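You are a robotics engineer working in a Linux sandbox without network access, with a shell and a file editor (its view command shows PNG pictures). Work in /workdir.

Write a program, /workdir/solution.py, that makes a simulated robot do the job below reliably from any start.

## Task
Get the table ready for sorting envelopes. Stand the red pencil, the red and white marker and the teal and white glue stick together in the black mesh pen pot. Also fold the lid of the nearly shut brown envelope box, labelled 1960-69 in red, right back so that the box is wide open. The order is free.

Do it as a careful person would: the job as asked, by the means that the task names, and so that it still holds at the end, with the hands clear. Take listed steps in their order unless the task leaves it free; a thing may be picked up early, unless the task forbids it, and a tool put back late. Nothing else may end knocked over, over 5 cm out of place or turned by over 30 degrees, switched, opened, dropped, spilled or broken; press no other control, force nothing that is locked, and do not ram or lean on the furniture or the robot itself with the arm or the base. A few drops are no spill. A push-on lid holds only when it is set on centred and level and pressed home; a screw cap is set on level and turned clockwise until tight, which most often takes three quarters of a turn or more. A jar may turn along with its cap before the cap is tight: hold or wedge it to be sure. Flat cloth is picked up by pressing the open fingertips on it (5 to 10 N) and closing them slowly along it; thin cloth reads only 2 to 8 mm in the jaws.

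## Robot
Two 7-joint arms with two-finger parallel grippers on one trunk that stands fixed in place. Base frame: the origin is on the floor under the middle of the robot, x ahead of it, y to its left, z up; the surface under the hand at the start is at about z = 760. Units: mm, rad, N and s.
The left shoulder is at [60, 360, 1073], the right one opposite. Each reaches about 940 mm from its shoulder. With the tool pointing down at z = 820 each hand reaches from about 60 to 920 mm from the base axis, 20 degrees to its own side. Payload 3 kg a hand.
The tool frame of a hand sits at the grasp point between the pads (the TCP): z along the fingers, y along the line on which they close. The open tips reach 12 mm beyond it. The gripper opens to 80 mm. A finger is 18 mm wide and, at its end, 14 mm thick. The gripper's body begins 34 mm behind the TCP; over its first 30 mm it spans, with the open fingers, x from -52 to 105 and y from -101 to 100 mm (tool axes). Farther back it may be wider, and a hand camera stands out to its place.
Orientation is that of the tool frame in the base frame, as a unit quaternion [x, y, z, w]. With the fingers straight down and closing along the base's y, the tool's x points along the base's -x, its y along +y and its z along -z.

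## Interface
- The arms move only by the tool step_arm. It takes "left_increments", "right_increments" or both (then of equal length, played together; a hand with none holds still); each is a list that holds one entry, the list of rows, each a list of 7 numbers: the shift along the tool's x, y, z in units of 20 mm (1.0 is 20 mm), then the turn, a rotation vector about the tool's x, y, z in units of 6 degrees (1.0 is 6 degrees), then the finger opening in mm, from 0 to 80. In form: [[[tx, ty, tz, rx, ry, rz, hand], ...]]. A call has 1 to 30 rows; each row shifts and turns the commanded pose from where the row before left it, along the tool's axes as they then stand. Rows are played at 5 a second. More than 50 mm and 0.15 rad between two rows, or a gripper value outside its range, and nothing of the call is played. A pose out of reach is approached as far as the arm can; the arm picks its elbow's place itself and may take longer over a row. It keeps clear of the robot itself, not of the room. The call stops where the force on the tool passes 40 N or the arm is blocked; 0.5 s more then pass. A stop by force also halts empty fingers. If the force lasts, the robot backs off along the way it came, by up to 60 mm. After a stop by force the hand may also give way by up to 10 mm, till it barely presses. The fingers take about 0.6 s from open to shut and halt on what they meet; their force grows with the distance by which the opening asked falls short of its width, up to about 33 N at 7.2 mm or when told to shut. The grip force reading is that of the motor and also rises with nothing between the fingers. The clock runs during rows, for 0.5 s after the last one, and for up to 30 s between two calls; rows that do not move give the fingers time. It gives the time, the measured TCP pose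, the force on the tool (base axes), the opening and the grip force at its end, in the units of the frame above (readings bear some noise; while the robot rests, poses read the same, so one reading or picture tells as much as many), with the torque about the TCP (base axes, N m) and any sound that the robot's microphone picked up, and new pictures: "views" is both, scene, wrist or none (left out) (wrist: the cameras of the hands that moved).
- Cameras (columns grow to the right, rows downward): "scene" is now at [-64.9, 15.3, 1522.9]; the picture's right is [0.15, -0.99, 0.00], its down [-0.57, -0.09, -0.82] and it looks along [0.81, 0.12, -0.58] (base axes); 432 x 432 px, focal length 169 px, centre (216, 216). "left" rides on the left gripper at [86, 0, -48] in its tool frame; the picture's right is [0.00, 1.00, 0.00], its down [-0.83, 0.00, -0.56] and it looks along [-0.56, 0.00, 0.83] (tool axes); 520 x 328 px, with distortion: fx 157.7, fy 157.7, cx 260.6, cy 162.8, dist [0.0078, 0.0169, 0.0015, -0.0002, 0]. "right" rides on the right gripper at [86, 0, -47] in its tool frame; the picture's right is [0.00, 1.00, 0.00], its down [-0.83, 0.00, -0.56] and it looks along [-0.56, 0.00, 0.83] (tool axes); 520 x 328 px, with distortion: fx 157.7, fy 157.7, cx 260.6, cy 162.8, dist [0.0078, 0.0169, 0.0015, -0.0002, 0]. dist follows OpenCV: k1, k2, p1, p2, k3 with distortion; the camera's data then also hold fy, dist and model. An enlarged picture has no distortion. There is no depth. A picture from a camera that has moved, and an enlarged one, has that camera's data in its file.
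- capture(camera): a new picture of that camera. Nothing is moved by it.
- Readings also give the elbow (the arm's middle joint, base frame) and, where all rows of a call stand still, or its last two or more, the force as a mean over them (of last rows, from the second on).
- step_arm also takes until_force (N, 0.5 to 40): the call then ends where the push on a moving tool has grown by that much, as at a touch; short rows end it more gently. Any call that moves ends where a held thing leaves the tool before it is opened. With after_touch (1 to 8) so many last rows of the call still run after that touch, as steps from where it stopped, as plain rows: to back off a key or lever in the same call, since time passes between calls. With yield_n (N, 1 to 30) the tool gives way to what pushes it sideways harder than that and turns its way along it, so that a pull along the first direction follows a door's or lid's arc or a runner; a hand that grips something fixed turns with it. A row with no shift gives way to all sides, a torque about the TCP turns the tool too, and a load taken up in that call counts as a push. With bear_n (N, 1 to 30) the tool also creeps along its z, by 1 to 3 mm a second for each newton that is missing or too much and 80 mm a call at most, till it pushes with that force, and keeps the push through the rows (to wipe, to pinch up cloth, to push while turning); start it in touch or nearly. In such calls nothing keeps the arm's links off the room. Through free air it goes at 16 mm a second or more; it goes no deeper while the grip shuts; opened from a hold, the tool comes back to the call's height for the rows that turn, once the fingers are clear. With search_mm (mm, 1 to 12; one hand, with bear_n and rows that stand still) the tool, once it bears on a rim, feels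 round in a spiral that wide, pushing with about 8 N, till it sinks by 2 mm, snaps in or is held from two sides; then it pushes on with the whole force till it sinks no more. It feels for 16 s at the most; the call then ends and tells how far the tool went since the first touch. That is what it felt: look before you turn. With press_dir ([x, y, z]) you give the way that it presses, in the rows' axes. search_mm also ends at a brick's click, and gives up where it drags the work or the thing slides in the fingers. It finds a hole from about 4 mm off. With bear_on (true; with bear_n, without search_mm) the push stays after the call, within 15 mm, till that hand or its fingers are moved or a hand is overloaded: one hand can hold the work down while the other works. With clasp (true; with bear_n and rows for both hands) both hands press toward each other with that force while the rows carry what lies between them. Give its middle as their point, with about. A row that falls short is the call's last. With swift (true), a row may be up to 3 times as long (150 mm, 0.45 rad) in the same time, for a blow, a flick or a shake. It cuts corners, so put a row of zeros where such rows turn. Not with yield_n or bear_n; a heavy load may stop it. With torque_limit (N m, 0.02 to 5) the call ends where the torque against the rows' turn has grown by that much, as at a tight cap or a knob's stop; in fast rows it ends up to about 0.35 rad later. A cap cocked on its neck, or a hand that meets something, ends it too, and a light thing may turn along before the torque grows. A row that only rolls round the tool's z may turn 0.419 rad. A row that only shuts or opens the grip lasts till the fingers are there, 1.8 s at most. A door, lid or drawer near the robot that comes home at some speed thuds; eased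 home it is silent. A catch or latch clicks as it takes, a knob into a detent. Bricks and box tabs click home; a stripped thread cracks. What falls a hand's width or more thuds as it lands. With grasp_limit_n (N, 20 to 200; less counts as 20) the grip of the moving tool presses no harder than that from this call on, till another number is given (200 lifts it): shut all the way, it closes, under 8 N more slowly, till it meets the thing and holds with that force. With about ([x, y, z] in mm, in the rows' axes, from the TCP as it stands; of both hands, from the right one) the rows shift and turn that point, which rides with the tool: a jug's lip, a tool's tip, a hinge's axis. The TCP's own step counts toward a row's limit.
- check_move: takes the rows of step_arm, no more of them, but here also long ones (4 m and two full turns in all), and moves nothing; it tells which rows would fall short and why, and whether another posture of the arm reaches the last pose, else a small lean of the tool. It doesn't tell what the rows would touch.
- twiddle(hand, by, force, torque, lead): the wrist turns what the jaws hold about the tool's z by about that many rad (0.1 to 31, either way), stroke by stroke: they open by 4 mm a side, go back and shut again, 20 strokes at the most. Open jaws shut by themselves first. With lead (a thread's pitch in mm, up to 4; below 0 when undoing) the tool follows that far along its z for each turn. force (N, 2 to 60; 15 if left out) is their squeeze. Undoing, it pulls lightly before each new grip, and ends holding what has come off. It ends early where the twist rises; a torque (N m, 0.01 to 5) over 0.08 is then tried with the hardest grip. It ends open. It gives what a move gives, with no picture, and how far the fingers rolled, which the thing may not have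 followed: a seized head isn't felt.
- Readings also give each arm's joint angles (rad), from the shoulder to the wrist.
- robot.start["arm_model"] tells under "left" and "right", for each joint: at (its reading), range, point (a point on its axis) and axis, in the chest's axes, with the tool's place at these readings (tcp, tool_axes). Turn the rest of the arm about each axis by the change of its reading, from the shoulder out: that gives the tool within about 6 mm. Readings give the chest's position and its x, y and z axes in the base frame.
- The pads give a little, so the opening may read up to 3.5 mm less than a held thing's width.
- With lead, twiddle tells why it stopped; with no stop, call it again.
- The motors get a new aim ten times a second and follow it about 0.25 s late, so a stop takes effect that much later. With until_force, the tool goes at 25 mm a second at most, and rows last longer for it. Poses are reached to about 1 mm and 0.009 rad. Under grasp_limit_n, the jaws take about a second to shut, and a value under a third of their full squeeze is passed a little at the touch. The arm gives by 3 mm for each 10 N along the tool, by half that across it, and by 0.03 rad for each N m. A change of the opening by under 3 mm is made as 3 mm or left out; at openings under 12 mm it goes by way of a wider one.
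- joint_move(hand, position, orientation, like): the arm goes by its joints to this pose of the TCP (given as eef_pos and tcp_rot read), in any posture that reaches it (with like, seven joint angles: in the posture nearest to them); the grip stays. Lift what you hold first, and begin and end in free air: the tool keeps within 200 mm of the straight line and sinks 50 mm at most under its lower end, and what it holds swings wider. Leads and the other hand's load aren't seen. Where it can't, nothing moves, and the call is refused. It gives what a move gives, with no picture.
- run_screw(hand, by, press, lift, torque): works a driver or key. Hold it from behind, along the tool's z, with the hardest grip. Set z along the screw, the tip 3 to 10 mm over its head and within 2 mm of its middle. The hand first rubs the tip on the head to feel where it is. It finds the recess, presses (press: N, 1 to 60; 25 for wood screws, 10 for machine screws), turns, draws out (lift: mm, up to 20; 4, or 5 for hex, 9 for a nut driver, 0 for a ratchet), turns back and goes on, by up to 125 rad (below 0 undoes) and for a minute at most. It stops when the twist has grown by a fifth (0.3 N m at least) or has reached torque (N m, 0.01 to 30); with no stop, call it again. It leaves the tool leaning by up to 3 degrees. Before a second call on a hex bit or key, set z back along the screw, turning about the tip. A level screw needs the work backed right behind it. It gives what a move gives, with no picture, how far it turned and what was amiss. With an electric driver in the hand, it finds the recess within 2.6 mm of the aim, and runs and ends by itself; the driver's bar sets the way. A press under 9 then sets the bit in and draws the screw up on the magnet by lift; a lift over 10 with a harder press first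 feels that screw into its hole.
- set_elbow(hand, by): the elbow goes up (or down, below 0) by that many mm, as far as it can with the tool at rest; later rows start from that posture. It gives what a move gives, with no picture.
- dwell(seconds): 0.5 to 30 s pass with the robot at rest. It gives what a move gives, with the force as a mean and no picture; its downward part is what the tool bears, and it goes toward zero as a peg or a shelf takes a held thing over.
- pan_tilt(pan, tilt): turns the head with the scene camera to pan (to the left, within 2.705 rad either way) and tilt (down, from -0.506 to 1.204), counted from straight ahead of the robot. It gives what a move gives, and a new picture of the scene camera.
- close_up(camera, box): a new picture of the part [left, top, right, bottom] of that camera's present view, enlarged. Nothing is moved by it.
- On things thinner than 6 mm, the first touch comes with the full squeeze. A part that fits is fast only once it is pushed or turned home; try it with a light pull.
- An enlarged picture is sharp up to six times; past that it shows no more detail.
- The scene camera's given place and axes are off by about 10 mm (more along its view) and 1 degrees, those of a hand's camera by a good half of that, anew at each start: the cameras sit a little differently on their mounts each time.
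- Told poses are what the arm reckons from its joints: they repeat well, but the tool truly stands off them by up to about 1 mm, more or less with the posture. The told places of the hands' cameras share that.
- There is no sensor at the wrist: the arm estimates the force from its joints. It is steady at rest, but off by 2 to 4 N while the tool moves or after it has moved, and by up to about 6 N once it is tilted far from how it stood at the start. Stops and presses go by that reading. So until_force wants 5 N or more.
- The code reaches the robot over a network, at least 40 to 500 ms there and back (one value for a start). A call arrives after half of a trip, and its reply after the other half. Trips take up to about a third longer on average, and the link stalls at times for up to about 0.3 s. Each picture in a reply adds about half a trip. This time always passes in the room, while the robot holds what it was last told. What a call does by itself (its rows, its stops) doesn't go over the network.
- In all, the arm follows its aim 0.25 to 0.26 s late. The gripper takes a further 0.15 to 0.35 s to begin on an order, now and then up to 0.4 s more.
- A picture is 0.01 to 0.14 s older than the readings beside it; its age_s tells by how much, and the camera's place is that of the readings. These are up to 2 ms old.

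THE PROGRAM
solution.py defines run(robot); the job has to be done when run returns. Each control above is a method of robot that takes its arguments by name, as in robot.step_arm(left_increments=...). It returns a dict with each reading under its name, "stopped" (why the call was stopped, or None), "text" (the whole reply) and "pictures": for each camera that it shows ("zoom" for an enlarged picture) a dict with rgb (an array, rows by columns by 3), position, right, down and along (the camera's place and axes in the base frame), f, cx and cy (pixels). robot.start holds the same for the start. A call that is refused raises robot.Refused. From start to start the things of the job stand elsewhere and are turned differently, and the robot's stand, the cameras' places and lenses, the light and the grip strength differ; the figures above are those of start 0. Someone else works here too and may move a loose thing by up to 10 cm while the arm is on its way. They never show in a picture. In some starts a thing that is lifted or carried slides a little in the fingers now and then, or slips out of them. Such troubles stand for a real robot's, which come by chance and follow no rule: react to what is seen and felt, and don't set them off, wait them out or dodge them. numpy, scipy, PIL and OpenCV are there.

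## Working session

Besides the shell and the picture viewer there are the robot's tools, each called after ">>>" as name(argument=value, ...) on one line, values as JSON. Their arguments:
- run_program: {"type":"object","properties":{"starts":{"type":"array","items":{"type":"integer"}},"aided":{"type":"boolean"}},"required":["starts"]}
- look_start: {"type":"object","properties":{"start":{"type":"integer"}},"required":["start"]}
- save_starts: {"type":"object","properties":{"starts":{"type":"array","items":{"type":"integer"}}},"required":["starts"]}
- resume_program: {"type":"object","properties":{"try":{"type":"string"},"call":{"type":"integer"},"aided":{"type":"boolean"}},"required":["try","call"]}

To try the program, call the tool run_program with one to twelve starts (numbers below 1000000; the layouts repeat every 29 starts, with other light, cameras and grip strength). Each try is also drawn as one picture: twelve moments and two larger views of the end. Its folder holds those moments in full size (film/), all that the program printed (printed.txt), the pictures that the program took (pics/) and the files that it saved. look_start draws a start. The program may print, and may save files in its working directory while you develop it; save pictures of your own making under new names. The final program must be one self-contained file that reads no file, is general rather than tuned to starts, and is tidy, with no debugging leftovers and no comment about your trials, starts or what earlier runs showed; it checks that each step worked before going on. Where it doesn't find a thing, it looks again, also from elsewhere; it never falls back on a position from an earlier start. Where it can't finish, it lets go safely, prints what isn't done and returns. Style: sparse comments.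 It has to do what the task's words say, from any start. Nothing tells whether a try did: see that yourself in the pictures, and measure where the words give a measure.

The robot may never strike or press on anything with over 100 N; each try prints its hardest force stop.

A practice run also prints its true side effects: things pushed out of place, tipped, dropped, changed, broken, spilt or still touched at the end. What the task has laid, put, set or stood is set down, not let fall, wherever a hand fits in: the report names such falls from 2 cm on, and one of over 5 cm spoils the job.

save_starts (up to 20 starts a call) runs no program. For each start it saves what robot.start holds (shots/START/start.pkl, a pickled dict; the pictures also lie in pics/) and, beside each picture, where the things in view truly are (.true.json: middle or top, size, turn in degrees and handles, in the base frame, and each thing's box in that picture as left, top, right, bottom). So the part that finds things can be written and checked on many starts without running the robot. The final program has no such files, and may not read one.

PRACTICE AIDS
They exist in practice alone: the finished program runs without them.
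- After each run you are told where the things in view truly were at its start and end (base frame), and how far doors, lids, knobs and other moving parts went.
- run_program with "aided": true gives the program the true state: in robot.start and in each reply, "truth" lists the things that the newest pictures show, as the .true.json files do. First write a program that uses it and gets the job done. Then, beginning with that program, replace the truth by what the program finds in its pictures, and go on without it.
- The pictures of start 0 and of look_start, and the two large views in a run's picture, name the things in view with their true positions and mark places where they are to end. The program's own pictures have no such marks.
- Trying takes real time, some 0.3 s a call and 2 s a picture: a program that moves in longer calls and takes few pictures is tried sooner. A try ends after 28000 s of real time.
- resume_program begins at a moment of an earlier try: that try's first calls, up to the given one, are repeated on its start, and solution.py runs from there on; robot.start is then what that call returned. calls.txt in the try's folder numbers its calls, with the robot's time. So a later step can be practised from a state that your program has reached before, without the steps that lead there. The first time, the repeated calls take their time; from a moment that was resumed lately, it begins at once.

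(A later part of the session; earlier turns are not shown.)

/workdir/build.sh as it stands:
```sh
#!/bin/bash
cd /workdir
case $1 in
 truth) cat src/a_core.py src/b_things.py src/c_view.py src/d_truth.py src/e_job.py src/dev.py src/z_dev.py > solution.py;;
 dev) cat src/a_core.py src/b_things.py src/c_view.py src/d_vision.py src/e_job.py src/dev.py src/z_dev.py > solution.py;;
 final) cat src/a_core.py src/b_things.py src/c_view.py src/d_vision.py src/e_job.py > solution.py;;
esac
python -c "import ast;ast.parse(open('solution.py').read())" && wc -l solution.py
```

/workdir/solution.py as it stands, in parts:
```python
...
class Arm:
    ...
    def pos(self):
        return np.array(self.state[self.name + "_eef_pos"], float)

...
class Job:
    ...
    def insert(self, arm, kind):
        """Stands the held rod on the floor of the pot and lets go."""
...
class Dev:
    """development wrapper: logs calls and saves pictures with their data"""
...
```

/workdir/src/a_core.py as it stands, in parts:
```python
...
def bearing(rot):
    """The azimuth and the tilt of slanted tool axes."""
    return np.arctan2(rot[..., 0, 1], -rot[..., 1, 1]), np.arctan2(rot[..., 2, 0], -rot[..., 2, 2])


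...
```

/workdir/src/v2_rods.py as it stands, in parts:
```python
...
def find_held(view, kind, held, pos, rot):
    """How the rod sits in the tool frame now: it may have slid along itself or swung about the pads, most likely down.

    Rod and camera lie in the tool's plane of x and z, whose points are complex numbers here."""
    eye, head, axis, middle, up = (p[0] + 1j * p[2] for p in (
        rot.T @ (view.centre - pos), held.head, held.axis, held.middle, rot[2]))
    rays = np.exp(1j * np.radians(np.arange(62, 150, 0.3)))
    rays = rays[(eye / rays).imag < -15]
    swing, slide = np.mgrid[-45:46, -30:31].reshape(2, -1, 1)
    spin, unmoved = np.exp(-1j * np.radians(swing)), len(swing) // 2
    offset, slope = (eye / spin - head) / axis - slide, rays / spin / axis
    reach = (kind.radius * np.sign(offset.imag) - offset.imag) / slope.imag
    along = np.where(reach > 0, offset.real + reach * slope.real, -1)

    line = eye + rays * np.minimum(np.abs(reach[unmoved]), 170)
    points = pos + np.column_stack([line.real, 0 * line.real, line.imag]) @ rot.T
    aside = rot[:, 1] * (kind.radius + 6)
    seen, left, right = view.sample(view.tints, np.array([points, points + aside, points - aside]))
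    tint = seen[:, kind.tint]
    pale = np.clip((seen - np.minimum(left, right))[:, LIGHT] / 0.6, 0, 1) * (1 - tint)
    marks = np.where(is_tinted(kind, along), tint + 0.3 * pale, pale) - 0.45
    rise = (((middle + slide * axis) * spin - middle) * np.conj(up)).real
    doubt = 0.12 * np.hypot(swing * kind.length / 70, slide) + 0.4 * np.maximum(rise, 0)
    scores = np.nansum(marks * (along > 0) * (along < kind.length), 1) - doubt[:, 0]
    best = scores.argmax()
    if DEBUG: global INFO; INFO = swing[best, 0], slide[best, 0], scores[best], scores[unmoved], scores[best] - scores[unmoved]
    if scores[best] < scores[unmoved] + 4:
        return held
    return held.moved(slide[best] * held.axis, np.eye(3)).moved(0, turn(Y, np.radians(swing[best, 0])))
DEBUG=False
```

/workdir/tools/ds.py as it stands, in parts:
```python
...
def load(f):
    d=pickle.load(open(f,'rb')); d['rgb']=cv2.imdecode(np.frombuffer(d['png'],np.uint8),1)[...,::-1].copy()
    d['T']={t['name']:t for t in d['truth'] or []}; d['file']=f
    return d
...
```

```bash
cd /workdir && cat src/dev.py src/z_dev.py tools/ds.py tools/pm.py tools/trk.py tools/slips.py tools/tin.py tools/mk.sh; ls runs
```

```text
import pickle as _pk
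from PIL import Image as _Im
class Dev:
    """development wrapper: logs calls and saves pictures with their data"""
    def __init__(s,robot):
        s._r=robot; s.start=robot.start; s.Refused=robot.Refused; s.n=0; s.truth={}; s.state={}; s.tag=''; s.arms={}; s.log=[]
        s._note(robot.start,'start',{})
    def _note(s,r,name,kw):
        for t in r.get('truth',[]) or []:
            s.truth[t['name']]=t
        s.state.update({k:v for k,v in r.items() if k not in('pictures','text','truth')})
        s.log.append((s.n,name,{k:v for k,v in kw.items() if 'increments' not in k},dict(s.state),r.get('truth'),r.get('stopped'),s.tag))
        for c,p in (r.get('pictures') or {}).items():
            d=dict(p); d['state']=dict(s.state); d['truth']=r.get('truth'); d['cam']=kw.get('camera',c); d['box']=kw.get('box')
            ok,buf=cv2.imencode('.png',p['rgb'][...,::-1]); d['rgb']=None; d['png']=buf.tobytes()
            d['err']={k:v.camera_error.copy() for k,v in getattr(s,'arms',{}).items()}
            _pk.dump(d,open(f"p{s.n:03d}_{d['cam']}{'_z' if c=='zoom' else ''}_{s.tag}.pkl",'wb'))
        if r.get('stopped') and 'as much as was asked' not in r['stopped']: print(f'   [{s.n}] {name} stopped:',r['stopped'])
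        for k in r:
            if ('sound' in k or 'heard' in k) and r[k]: print(f'   [{s.n}] {k}',r[k])
    def __getattr__(s,name):
        f=getattr(s._r,name)
        def call(**kw):
            s.n+=1
            try: r=f(**kw)
            except s.Refused as e:
                print(f'   [{s.n}] {name} refused:',e); raise
            s._note(r,name,kw)
            if name=='check_move' and 'every row is in reach' not in r['text']: print(f'   [{s.n}] check:',r['text'][:300].replace('\n',' / '))
            return r
        return call

import functools as _ft, time as _time
def _trace(cls,names):
    for n in names:
        def mk(f,n):
            @_ft.wraps(f)
            def g(self,*a,**k):
                old=DEV.tag; DEV.tag=n.replace('_','')+''.join('-'+x.name.split()[0] for x in a if isinstance(x,Kind))
                if n in ('set_down','recover'): print(f"[{DEV.n} t={DEV.state['time_s']}] {DEV.tag}")
                try:
                    r=f(self,*a,**k)
                    if n=='plan_grasp': print(f'[{DEV.n}]',a[0].name[:4],r.arm.name[0],r.pos[:2].round(),round(np.degrees(np.arccos(min(1,-r.rot[2,2])))),'' if r.direct else 'relay')
                    return r
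                finally: DEV.tag=old
            return g
        setattr(cls,n,mk(getattr(cls,n),n))
_trace(Job,['calibrate','survey','search','inspect_pot','plan_grasp','look_again','check_hold','insert','follow_pot','set_down','stand','measure_box','fold_lid','check_lid','recover'])
def run(robot):
    global DEV
    np.set_printoptions(precision=2,suppress=True)
    DEV=Dev(robot)
    job=Job(DEV); DEV.arms={a.name:a for a in job.arms}
    t=_time.time()
    try: job.run()
    finally: _pk.dump(DEV.log,open('log.pk','wb'))
    print('real',round(_time.time()-t),'cpu',round(_time.process_time()))
# dataset helpers
import sys,glob,pickle,cv2,numpy as np,os,types
ROOT='/workdir/'
def lib(vision=True):
    m=types.ModuleType('lib'); sys.modules['lib']=m
    src=''.join(open(ROOT+'src/'+f).read() for f in ['a_core.py','b_things.py','c_view.py']+(['d_vision.py'] if vision else []))
    open('/tmp/lib_src.py','w').write(src)
    exec(compile(src,'/tmp/lib_src.py','exec'),m.__dict__); return m
def load(f):
    d=pickle.load(open(f,'rb')); d['rgb']=cv2.imdecode(np.frombuffer(d['png'],np.uint8),1)[...,::-1].copy()
    d['T']={t['name']:t for t in d['truth'] or []}; d['file']=f
    return d
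def grid(ims,cols,out='view/m.png'):
    w=max(i.shape[1] for i in ims);h=max(i.shape[0] for i in ims)
    W=np.zeros((h*((len(ims)+cols-1)//cols),w*cols,3),np.uint8)
    for i,im in enumerate(ims): W[h*(i//cols):h*(i//cols)+im.shape[0],w*(i%cols):w*(i%cols)+im.shape[1]]=im
    cv2.imwrite(ROOT+out,W[...,::-1])
def label(im,s,y=12): cv2.putText(im,s,(3,y),0,0.42,(255,255,0),1,cv2.LINE_AA); return im
class Replay:
    """plays back a head() call from saved files"""
    def __init__(s,files): s.files=list(files); s.start=None
    def _n(s,k): d=load(s.files.pop(0)); s.last=d; s.T={**getattr(s,'T',{}),**d['T']}; return {'pictures':{k:d}}
    def pan_tilt(s,**k): return s._n('scene')
    def close_up(s,**k): return s._n('zoom')
def stitched(L,files,zoom=560):
    ds=[load(f) for f in files]; view=L.View(ds[0]); parts=ds[1:]
    b=np.array([d['box'] for d in parts]); low=b[:,:2].min(0); span=b[:,2:].max(0)-low
    scale=zoom/view.f; whole=np.zeros((*np.round(span*scale).astype(int)[::-1],3),np.uint8); middle=(view.middle-low)*scale
    for d in parts:
        part=L.View(d); k=zoom/part.f
        warp=np.column_stack([k*np.eye(2),middle-0.5-k*(part.middle-0.5)])
        cv2.warpAffine(part.rgb,warp,whole.shape[1::-1],whole,borderMode=cv2.BORDER_TRANSPARENT)
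    view.rgb,view.f,view.middle,view.size=whole,zoom,middle,np.array(whole.shape[1::-1])
    T={}
    for d in ds: T.update(d['T'])
    return view,T
def heads(run,tag):
    """groups of files of each head() call with that tag"""
    out=[]
    for f in sorted(glob.glob(f'{run}/p*_scene*_{tag}*.pkl')):
        if '_z_' in f: out[-1].append(f)
        else: out.append([f])
    return out
# montage of pickled pictures: pm.py cols scale files...
import sys,pickle,cv2,numpy as np
cols,sc=int(sys.argv[1]),float(sys.argv[2])
ims=[]
for f in sys.argv[3:]:
    if f.endswith('.pkl'):
        d=pickle.load(open(f,'rb')); im=cv2.imdecode(np.frombuffer(d['png'],np.uint8),1)
    else: im=cv2.imread(f)
    im=cv2.resize(im,None,fx=sc,fy=sc,interpolation=cv2.INTER_CUBIC if sc>1 else cv2.INTER_AREA)
    p=f.split('/')
    cv2.putText(im,(p[1][4:] if len(p)>2 else '')+' '+p[-1][:-4],(3,12),0,0.42,(0,255,255),1,cv2.LINE_AA); ims.append(im)
w=max(i.shape[1] for i in ims);h=max(i.shape[0] for i in ims)
W=np.zeros((h*((len(ims)+cols-1)//cols),w*cols,3),np.uint8)
for i,im in enumerate(ims): W[h*(i//cols):h*(i//cols)+im.shape[0],w*(i%cols):w*(i%cols)+im.shape[1]]=im
cv2.imwrite('view/m.png',W)
# track of true places through a run: trk.py rundir [names]
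import sys,glob,pickle,numpy as np
last={}
names=sys.argv[2:] or ['glue stick','marker pen','pencil','pen pot','sixties envelope box lid']
for f in sorted(glob.glob(sys.argv[1]+'/p*.pkl')):
    d=pickle.load(open(f,'rb')); out=[]
    for t in d['truth'] or []:
        if t['name'] in names:
            c=np.array(t['centre'])
            if t['name'] not in last or np.linalg.norm(c-last[t['name']])>2.5: out.append(f"{t['name'].split()[0] if 'pot' not in t['name'] else 'pot'} {c.astype(int).tolist()} y{t.get('yaw')} t{t.get('tilt')} {t.get('now','')}"); last[t['name']]=c
    if out: print(f.split('/')[-1][:-4],d['state']['time_s'],'; '.join(out))
import sys,glob,pickle,numpy as np
from scipy.spatial.transform import Rotation as R
N=['glue stick','marker pen','pencil']
for r in sys.argv[1:]:
    try: log=pickle.load(open(r+'/log.pk','rb'))
    except Exception: continue
    for i,(n,name,kw,s,tr,stop,tag) in enumerate(log):
        if stop and 'left the tool' in stop:
            arm='left' if 'left hand' in stop else 'right'
            j=i-1
            while j>0 and log[j][3][arm+'_gripper_force']>15: j-=1
            g=log[j+1][3]; p=log[i-1][3]
            print(r[5:],n,tag,arm,'row',stop.split()[3],'t since grip %.1f'%(s['time_s']-g['time_s']),'grip at',np.round(g[arm+'_eef_pos']),'call from',np.round(p[arm+'_eef_pos']),'stop at',np.round(s[arm+'_eef_pos']),'gap',g[arm+'_finger_gap'],p[arm+'_finger_gap'],s[arm+'_finger_gap'],'F',p[arm+'_gripper_force'])
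import sys,time,re; sys.path.insert(0,'tools')
from ds import *
np.set_printoptions(precision=2,suppress=True,linewidth=200)
L=lib(); L.DEBUG=True; E=pickle.load(open('view/errs.pk','rb'))
K={'glue':(L.GLUE,'glue stick'),'marker':(L.MARKER,'marker pen'),'pencil':(L.PENCIL,'pencil')}
res={(k,i):[] for k in K for i in (0,1)}; bad=[]; ts=[]
for r in sys.argv[1:]:
    for f in sorted(glob.glob(f'{r}/p*z_inspectpot.pkl'))[:9]:
        d=load(f)
        if 'pen pot' not in d['T']: continue
        err=d['err'][d['cam']] if d['err'][d['cam']].any() else E[r,d['cam']]
        v=L.View(d,err); c=np.array(d['T']['pen pot']['centre']); p=L.find_pot(v,c,(45,45))
        if p is None: print(f,'no pot',L.INFO); continue
        for k,(kind,name) in K.items():
            t=d['T'].get(name); ins=int(bool(t and np.linalg.norm((np.array(t['centre'])-c)[:2])<45 and t['centre'][2]>795))
            t0=time.time(); top=L.find_in_pot(v,kind,p); ts.append(time.time()-t0); res[k,ins].append(L.INFO)
            if (top is not None)!=ins: print(f,k,ins,L.INFO); bad.append(f)
for k,a in res.items(): a=np.sort(a); print(k,len(a),a[:5] if k[1] else a[-5:])
print(max(ts)); open('view/bad.txt','w').write(' '.join(bad))
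cd /workdir; cat src/v[0-9]_*.py > src/d_vision.py
002_start1
004_start0
005_start0
006_start0
007_start0
008_start9
009_start0
010_start0
011_start0
012_start1
012_start13
012_start15
012_start2
012_start26
012_start4
013_start10
013_start11
013_start12
013_start2
013_start20
013_start25
013_start3
013_start5
013_start6
013_start7
013_start8
013_start9
```

```bash
cd /workdir && cat > src/z_dev.py <<'EOF'

import functools as _ft, time as _time
def _trace(cls,names):
    for n in names:
        def mk(f,n):
            @_ft.wraps(f)
            def g(self,*a,**k):
                old=DEV.tag; DEV.tag=n.replace('_','')+''.join('-'+x.name.split()[0] for x in a if isinstance(x,Kind))
                if n in ('set_down','push_clear','fold_lid'): print(f"[{DEV.n}] {DEV.tag}")
                t0=_time.process_time(); n0=DEV.n
                try:
                    r=f(self,*a,**k)
                    if n=='plan_grasp':
                        if r is None: print(f'[{DEV.n}] no grasp')
                        else: print(f'[{DEV.n}]',a[0].name[:4],r.arm.name[0],r.pos[:2].round(),round(np.degrees(bearing(r.rot)[1])),'' if r.direct else 'relay')
                    if n=='has_slid' and r: print(f'[{DEV.n}] slid',INFO[:2])
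                    if n=='inspect_pot': DEV.notes.append((DEV.n,'inside',[k.name for k in self.desk.inside]))
                    return r
                finally: DEV.tag=old; DEV.notes.append((DEV.n,n,n0,round(_time.process_time()-t0,1)))
            return g
        setattr(cls,n,mk(getattr(cls,n),n))
_trace(Job,[n for n in ['calibrate','survey','measure_box','locate','inspect_pot','plan_grasp','look_again','close_on','push_clear','has_slid','carry','come_over','set_down','insert','stand','fold_lid','check_lid','recover'] if hasattr(Job,n)])
def run(robot):
    global DEV,DEBUG
    np.set_printoptions(precision=2,suppress=True)
    DEV=Dev(robot); DEV.notes=[]
    job=Job(DEV); DEV.arms={a.name:a for a in job.arms}
    t=_time.time()
    try: job.run()
    finally: _pk.dump(DEV.log,open('log.pk','wb')); _pk.dump(DEV.notes,open('notes.pk','wb'))
    print('real',round(_time.time()-t),'cpu',round(_time.process_time()),'calls',DEV.n)
EOF
sed -i "s/^    if DEBUG: global INFO; INFO = swing\[best, 0\]/    if True: global INFO; INFO = swing[best, 0]/" src/v2_rods.py
sh tools/mk.sh; ./build.sh dev; python - <<'EOF'
import sys; sys.path.insert(0,'/workdir')
import importlib.util, pickle, numpy as np
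spec=importlib.util.spec_from_file_location('sol','/workdir/solution.py'); m=importlib.util.module_from_spec(spec); sys.modules['sol']=m; spec.loader.exec_module(m)
s=pickle.load(open('/workdir/shots/0/start.pkl','rb')); print(s.keys())
EOF
python -m pyflakes solution.py 2>/dev/null | head
```

```text
1453 solution.py
dict_keys(['stopped', 'text', 'time_s', 'left_eef_pos', 'left_tcp_rot', 'left_wrist_force', 'left_torque', 'left_finger_gap', 'left_gripper_force', 'left_joint angles', 'left_elbow', 'right_eef_pos', 'right_tcp_rot', 'right_wrist_force', 'right_torque', 'right_finger_gap', 'right_gripper_force', 'right_joint angles', 'right_elbow', 'chest position', 'chest axes', 'head pan, tilt', 'pictures', 'arm_model'])
```

```bash
cd /workdir && cat shots/0/pics/*scene.true.json | python -c "
import json,sys
d=json.load(sys.stdin)
for t in (d if isinstance(d,list) else d['things']): print({k:v for k,v in t.items() if k!='box'})" ; ls shots/0 shots/0/pics; cat src/d_truth.py
```

```text
{'name': 'glue stick', 'centre': [501.0, 443.0, 808.0], 'size': [25.0, 24.0, 97.0], 'yaw': -95.0, 'tilt': 0, 'foot_top_z': [760.0, 857.0]}
{'name': 'pen pot', 'centre': [446.0, -254.0, 809.0], 'size': [80.0, 80.0, 98.0], 'yaw': -67.0, 'tilt': 0, 'foot_top_z': [760.0, 858.0]}
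{'name': 'marker pen', 'centre': [446.0, -26.0, 769.0], 'size': [135.0, 20.0, 18.0], 'yaw': 79.0, 'tilt': 0, 'foot_top_z': [760.0, 778.0]}
{'name': 'pencil', 'centre': [419.0, 183.0, 764.0], 'size': [172.0, 8.0, 8.0], 'yaw': 53.0, 'tilt': 0, 'foot_top_z': [760.0, 768.0]}
{'name': 'sixties envelope box lid', 'centre': [839.0, 85.0, 907.0], 'handles': [[848.0, 1.0, 895.0]], 'moves': 'turns', 'axis': [-1.0, 0.0, 0.0], 'pivot': [849.0, 194.0, 883.0], 'now': 18.2, 'shut_open': [0.0, 178.0]}
{'name': 'first-day cover stack', 'centre': [695.0, -88.0, 820.0], 'size': [164.0, 11.0, 114.0], 'yaw': -88.0, 'tilt': 0, 'foot_top_z': [763.0, 877.0]}
{'name': 'first-day cover stack', 'centre': [706.0, -88.0, 820.0], 'size': [164.0, 12.0, 114.0], 'yaw': -88.0, 'tilt': 0, 'foot_top_z': [763.0, 877.0]}
{'name': 'first-day cover stack', 'centre': [721.0, -87.0, 820.0], 'size': [164.0, 16.0, 114.0], 'yaw': -88.0, 'tilt': 0, 'foot_top_z': [763.0, 877.0]}
{'name': 'first-day cover stack', 'centre': [736.0, -87.0, 820.0], 'size': [164.0, 14.0, 114.0], 'yaw': -88.0, 'tilt': 0, 'foot_top_z': [763.0, 877.0]}
{'name': 'first-day cover stack', 'centre': [749.0, -86.0, 820.0], 'size': [164.0, 11.0, 114.0], 'yaw': -88.0, 'tilt': 0, 'foot_top_z': [763.0, 877.0]}
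{'name': 'first-day cover stack', 'centre': [761.0, -86.0, 820.0], 'size': [164.0, 13.0, 114.0], 'yaw': -88.0, 'tilt': 0, 'foot_top_z': [763.0, 877.0]}
{'name': 'first-day cover stack', 'centre': [775.0, -86.0, 820.0], 'size': [164.0, 14.0, 114.0], 'yaw': -88.0, 'tilt': 0, 'foot_top_z': [763.0, 877.0]}
{'name': 'first-day cover stack', 'centre': [788.0, -85.0, 820.0], 'size': [164.0, 11.0, 114.0], 'yaw': -88.0, 'tilt': 0, 'foot_top_z': [763.0, 877.0]}
{'name': 'first-day cover', 'centre': [795.0, -85.0, 821.0], 'size': [164.0, 2.0, 117.0], 'yaw': -88.0, 'tilt': 0, 'foot_top_z': [763.0, 880.0]}
{'name': 'first-day cover stack', 'centre': [802.0, -85.0, 820.0], 'size': [164.0, 14.0, 115.0], 'yaw': -88.0, 'tilt': 0, 'foot_top_z': [763.0, 878.0]}
shots/0:
pics
start.pkl

shots/0/pics:
000_left.json
000_left.png
000_left.true.json
000_right.json
000_right.png
000_right.true.json
000_scene.json
000_scene.png
000_scene.true.json

NAMES={GLUE:'glue stick',MARKER:'marker pen',PENCIL:'pencil'}
def true_rod(kind,hint=None):
    t=DEV.truth.get(NAMES[kind])
    if t is None: return None
    c=np.array(t['centre']); h=t['foot_top_z'][1]-t['foot_top_z'][0]
    if kind is GLUE:
        if t['tilt']<3: u=Z
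        elif hint is not None: u=hint
        else: u=heading(np.radians(t['yaw']))
    else:
        if h<2*kind.radius+13: u=heading(np.radians(t['yaw']))
        else:
            el=np.arcsin(min(1,(h-kind.radius)/kind.length))
            opts=[a*heading(np.radians(t['yaw']))*np.cos(e)+b*Z*np.sin(e) for a in(1,-1) for b in (1,-1) for e in (el,)]
            u=max(opts,key=lambda o:o@hint) if hint is not None else opts[0]
    return Rod(c+u*kind.length/2,c-u*kind.length/2)
def camera_error(views): return np.zeros(6)
def find_box(view,near):
    t=DEV.truth['sixties envelope box lid']; return Box(t['pivot'][0]-196,t['pivot'][1],0.,t['now'])
fit_box=find_box
def find_pot(view,centre,span):
    if 'pen pot' not in DEV.truth: return None
    p=at_height(DEV.truth['pen pot']['centre'],TABLE)
    return p if (np.abs(p-centre)[:2]<span).all() else None
def find_rod(view,kind,centre,span):
    r=true_rod(kind)
    return r if r and (np.abs(r.middle-centre)[:2]<span).all() else None
def find_held(view,kind,held,pos,rot):
    t=DEV.truth[NAMES[kind]]
    c=rot.T@(np.array(t['centre'])-pos)
    if norm(c-held.middle)>2.5: print('   held',DEV.n,kind.name,'centre in tool',c.round(1),'was',held.middle.round(1),'tilt',t['tilt'],'gap',DEV.state['left_finger_gap'],DEV.state['right_finger_gap'])
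    c[1]=0
    if norm(c-held.middle)<2.5: return held
    foot,top=sorted((held.head,held.tail),key=norm,reverse=True)
    u=unit(foot-top); piv=top-(top@u)*u
    u2=unit(c-piv); s=np.sign(u@held.axis)
    return Rod(c-s*u2*kind.length/2,c+s*u2*kind.length/2)
def pot_contents(view,pot):
    return {k for k in KINDS if NAMES[k] in DEV.truth and norm(np.array(DEV.truth[NAMES[k]]['centre'])[:2]-pot[:2])<45 and DEV.truth[NAMES[k]]['centre'][2]>795}
def room_in_pot(view,pot,spots):
    d=[np.full(len(spots),50.)]
    for k in pot_contents(view,pot):
        d.append(norm((pot+spots-DEV.truth[NAMES[k]]['centre'])[:,:2])-k.radius)
    return np.min(d,0)
```

>>> run_program(starts=[0], aided=true)

```text
start 0: the program ran to its end; ended at 328 s after 194 calls; force stops 0; side effects: none; picture: runs/014_start0/film.png
truly, at the start (base frame, mm): glue stick middle [501.0, 443.0, 808.0], turned -95.0 degrees; pen pot middle [446.0, -254.0, 809.0], turned -67.0 degrees; marker pen middle [446.0, -26.0, 769.0], turned 79.0 degrees; pencil middle [419.0, 183.0, 764.0], turned 53.0 degrees; sixties envelope box lid middle [839.0, 85.0, 907.0], turned to 18.2 degrees (shut 0.0, open 178.0); first-day cover stack middle [695.0, -88.0, 820.0], turned -88.0 degrees; first-day cover stack middle [706.0, -88.0, 820.0], turned -88.0 degrees; first-day cover stack middle [721.0, -87.0, 820.0], turned -88.0 degrees; first-day cover stack middle [736.0, -87.0, 820.0], turned -88.0 degrees; first-day cover stack middle [749.0, -86.0, 820.0], turned -88.0 degrees; first-day cover stack middle [761.0, -86.0, 820.0], turned -88.0 degrees; first-day cover stack middle [775.0, -86.0, 820.0], turned -88.0 degrees; first-day cover stack middle [788.0, -85.0, 820.0],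 turned -88.0 degrees; first-day cover middle [795.0, -85.0, 821.0], turned -88.0 degrees; first-day cover stack middle [802.0, -85.0, 820.0], turned -88.0 degrees
truly, at the end (base frame, mm): glue stick middle [461.0, -250.0, 812.0], turned 175.0 degrees; pen pot middle [446.0, -254.0, 809.0], turned -67.0 degrees; marker pen middle [425.0, -256.0, 831.0], turned 117.0 degrees; pencil middle [441.0, -285.0, 849.0], turned -103.0 degrees; sixties envelope box lid middle [839.0, 304.0, 894.0], turned to 180.1 degrees (shut 0.0, open 178.0)
truly, parts that move: sixties envelope box lid turns from 0 (shut) to 178 (open) degrees: 18.2 at the start, 18.2 to 180.1 on the way, 180.1 at the end
[69] glue l [500. 444.] 0 
[94] foldlid
[123] mark l [453.  21.] 44 
[131] mark r [373. -34.] 44 
[164] penc l [455. 234.] 44 
Done.
real 347 cpu 14 calls 194
```

View /workdir/runs/014_start0/film.png

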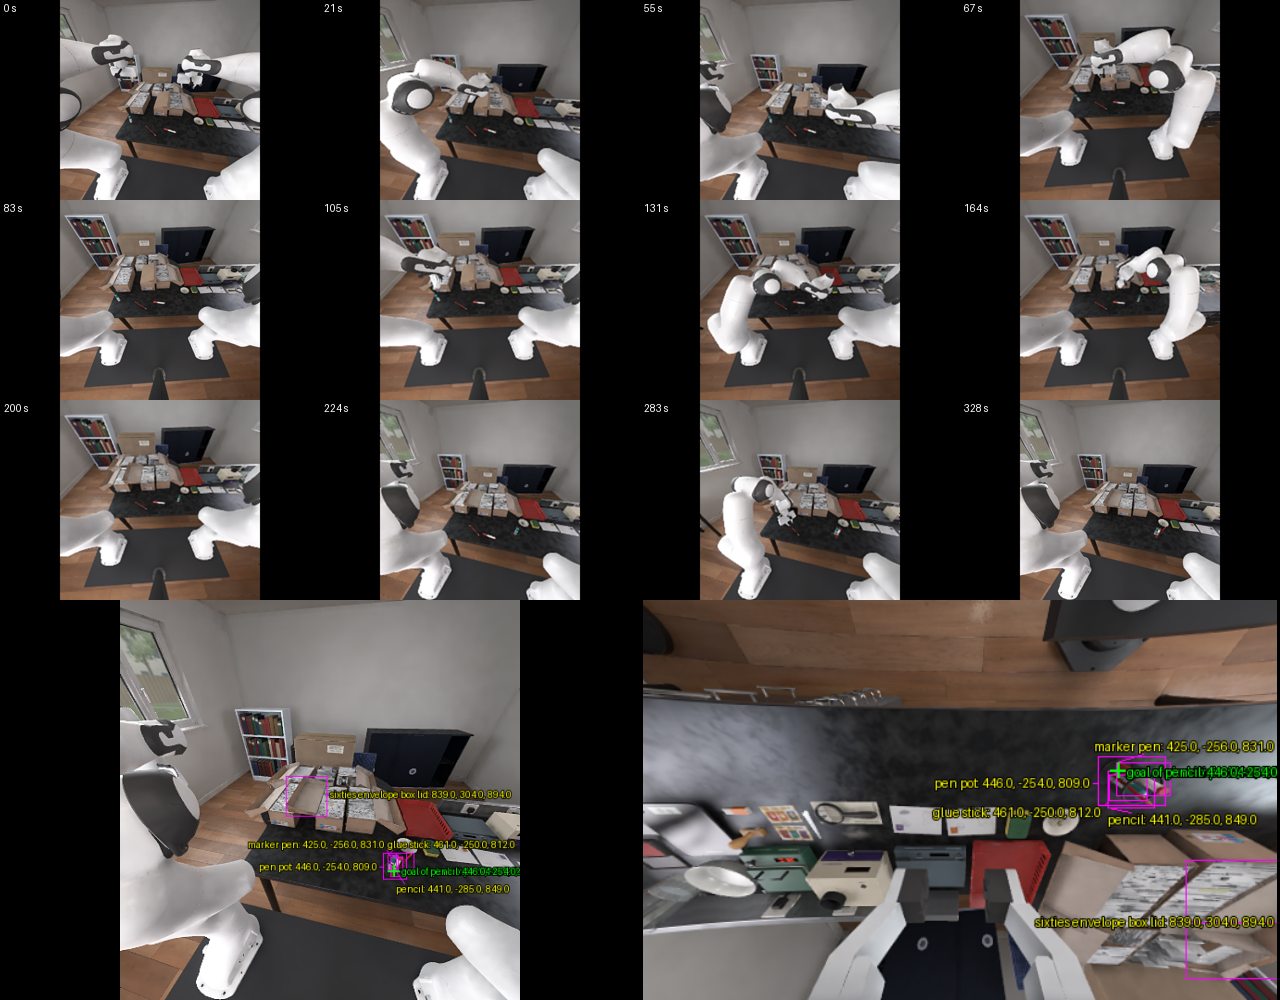

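```bash
cd /workdir && ./build.sh final && cp solution.py old/final_v1.py && ./build.sh dev; python tools/trk.py runs/014_start0
```

```text
1390 solution.py
1453 solution.py
p000_left_ 0.0 glue [501, 443, 808] y-95.0 t0 ; pot [446, -254, 809] y-67.0 t0 ; marker [446, -26, 769] y79.0 t0 ; pencil [419, 183, 764] y53.0 t0 ; sixties [839, 85, 907] yNone tNone 18.2
p081_left_z_hasslid 124.1 glue [477, -134, 830] y175.0 t1 
p083_left_z_insert 126.6 glue [455, -253, 924] y175.0 t7 
p094_right_z_inspectpot 147.9 glue [461, -250, 812] y175.0 t0 
p119_scene_checklid 201.9 sixties [839, 304, 894] yNone tNone 180.1
p129_left_z_lookagain-marker 217.4 marker [378, 15, 769] y81.0 t162 
p147_right_z_hasslid 244.9 marker [406, -137, 833] y136.0 t134 
p149_right_z_insert 248.0 marker [427, -256, 943] y-162.0 t90 
p159_right_z_inspectpot 264.7 marker [425, -256, 831] y116.0 t90 
p178_left_z_hasslid 297.6 pencil [422, -154, 842] y-150.0 t44 
p180_left_z_insert 301.0 pencil [443, -271, 962] y-56.0 t90 
p192_right_z_inspectpot 323.6 pencil [441, -285, 849] y-103.0 t81 
```

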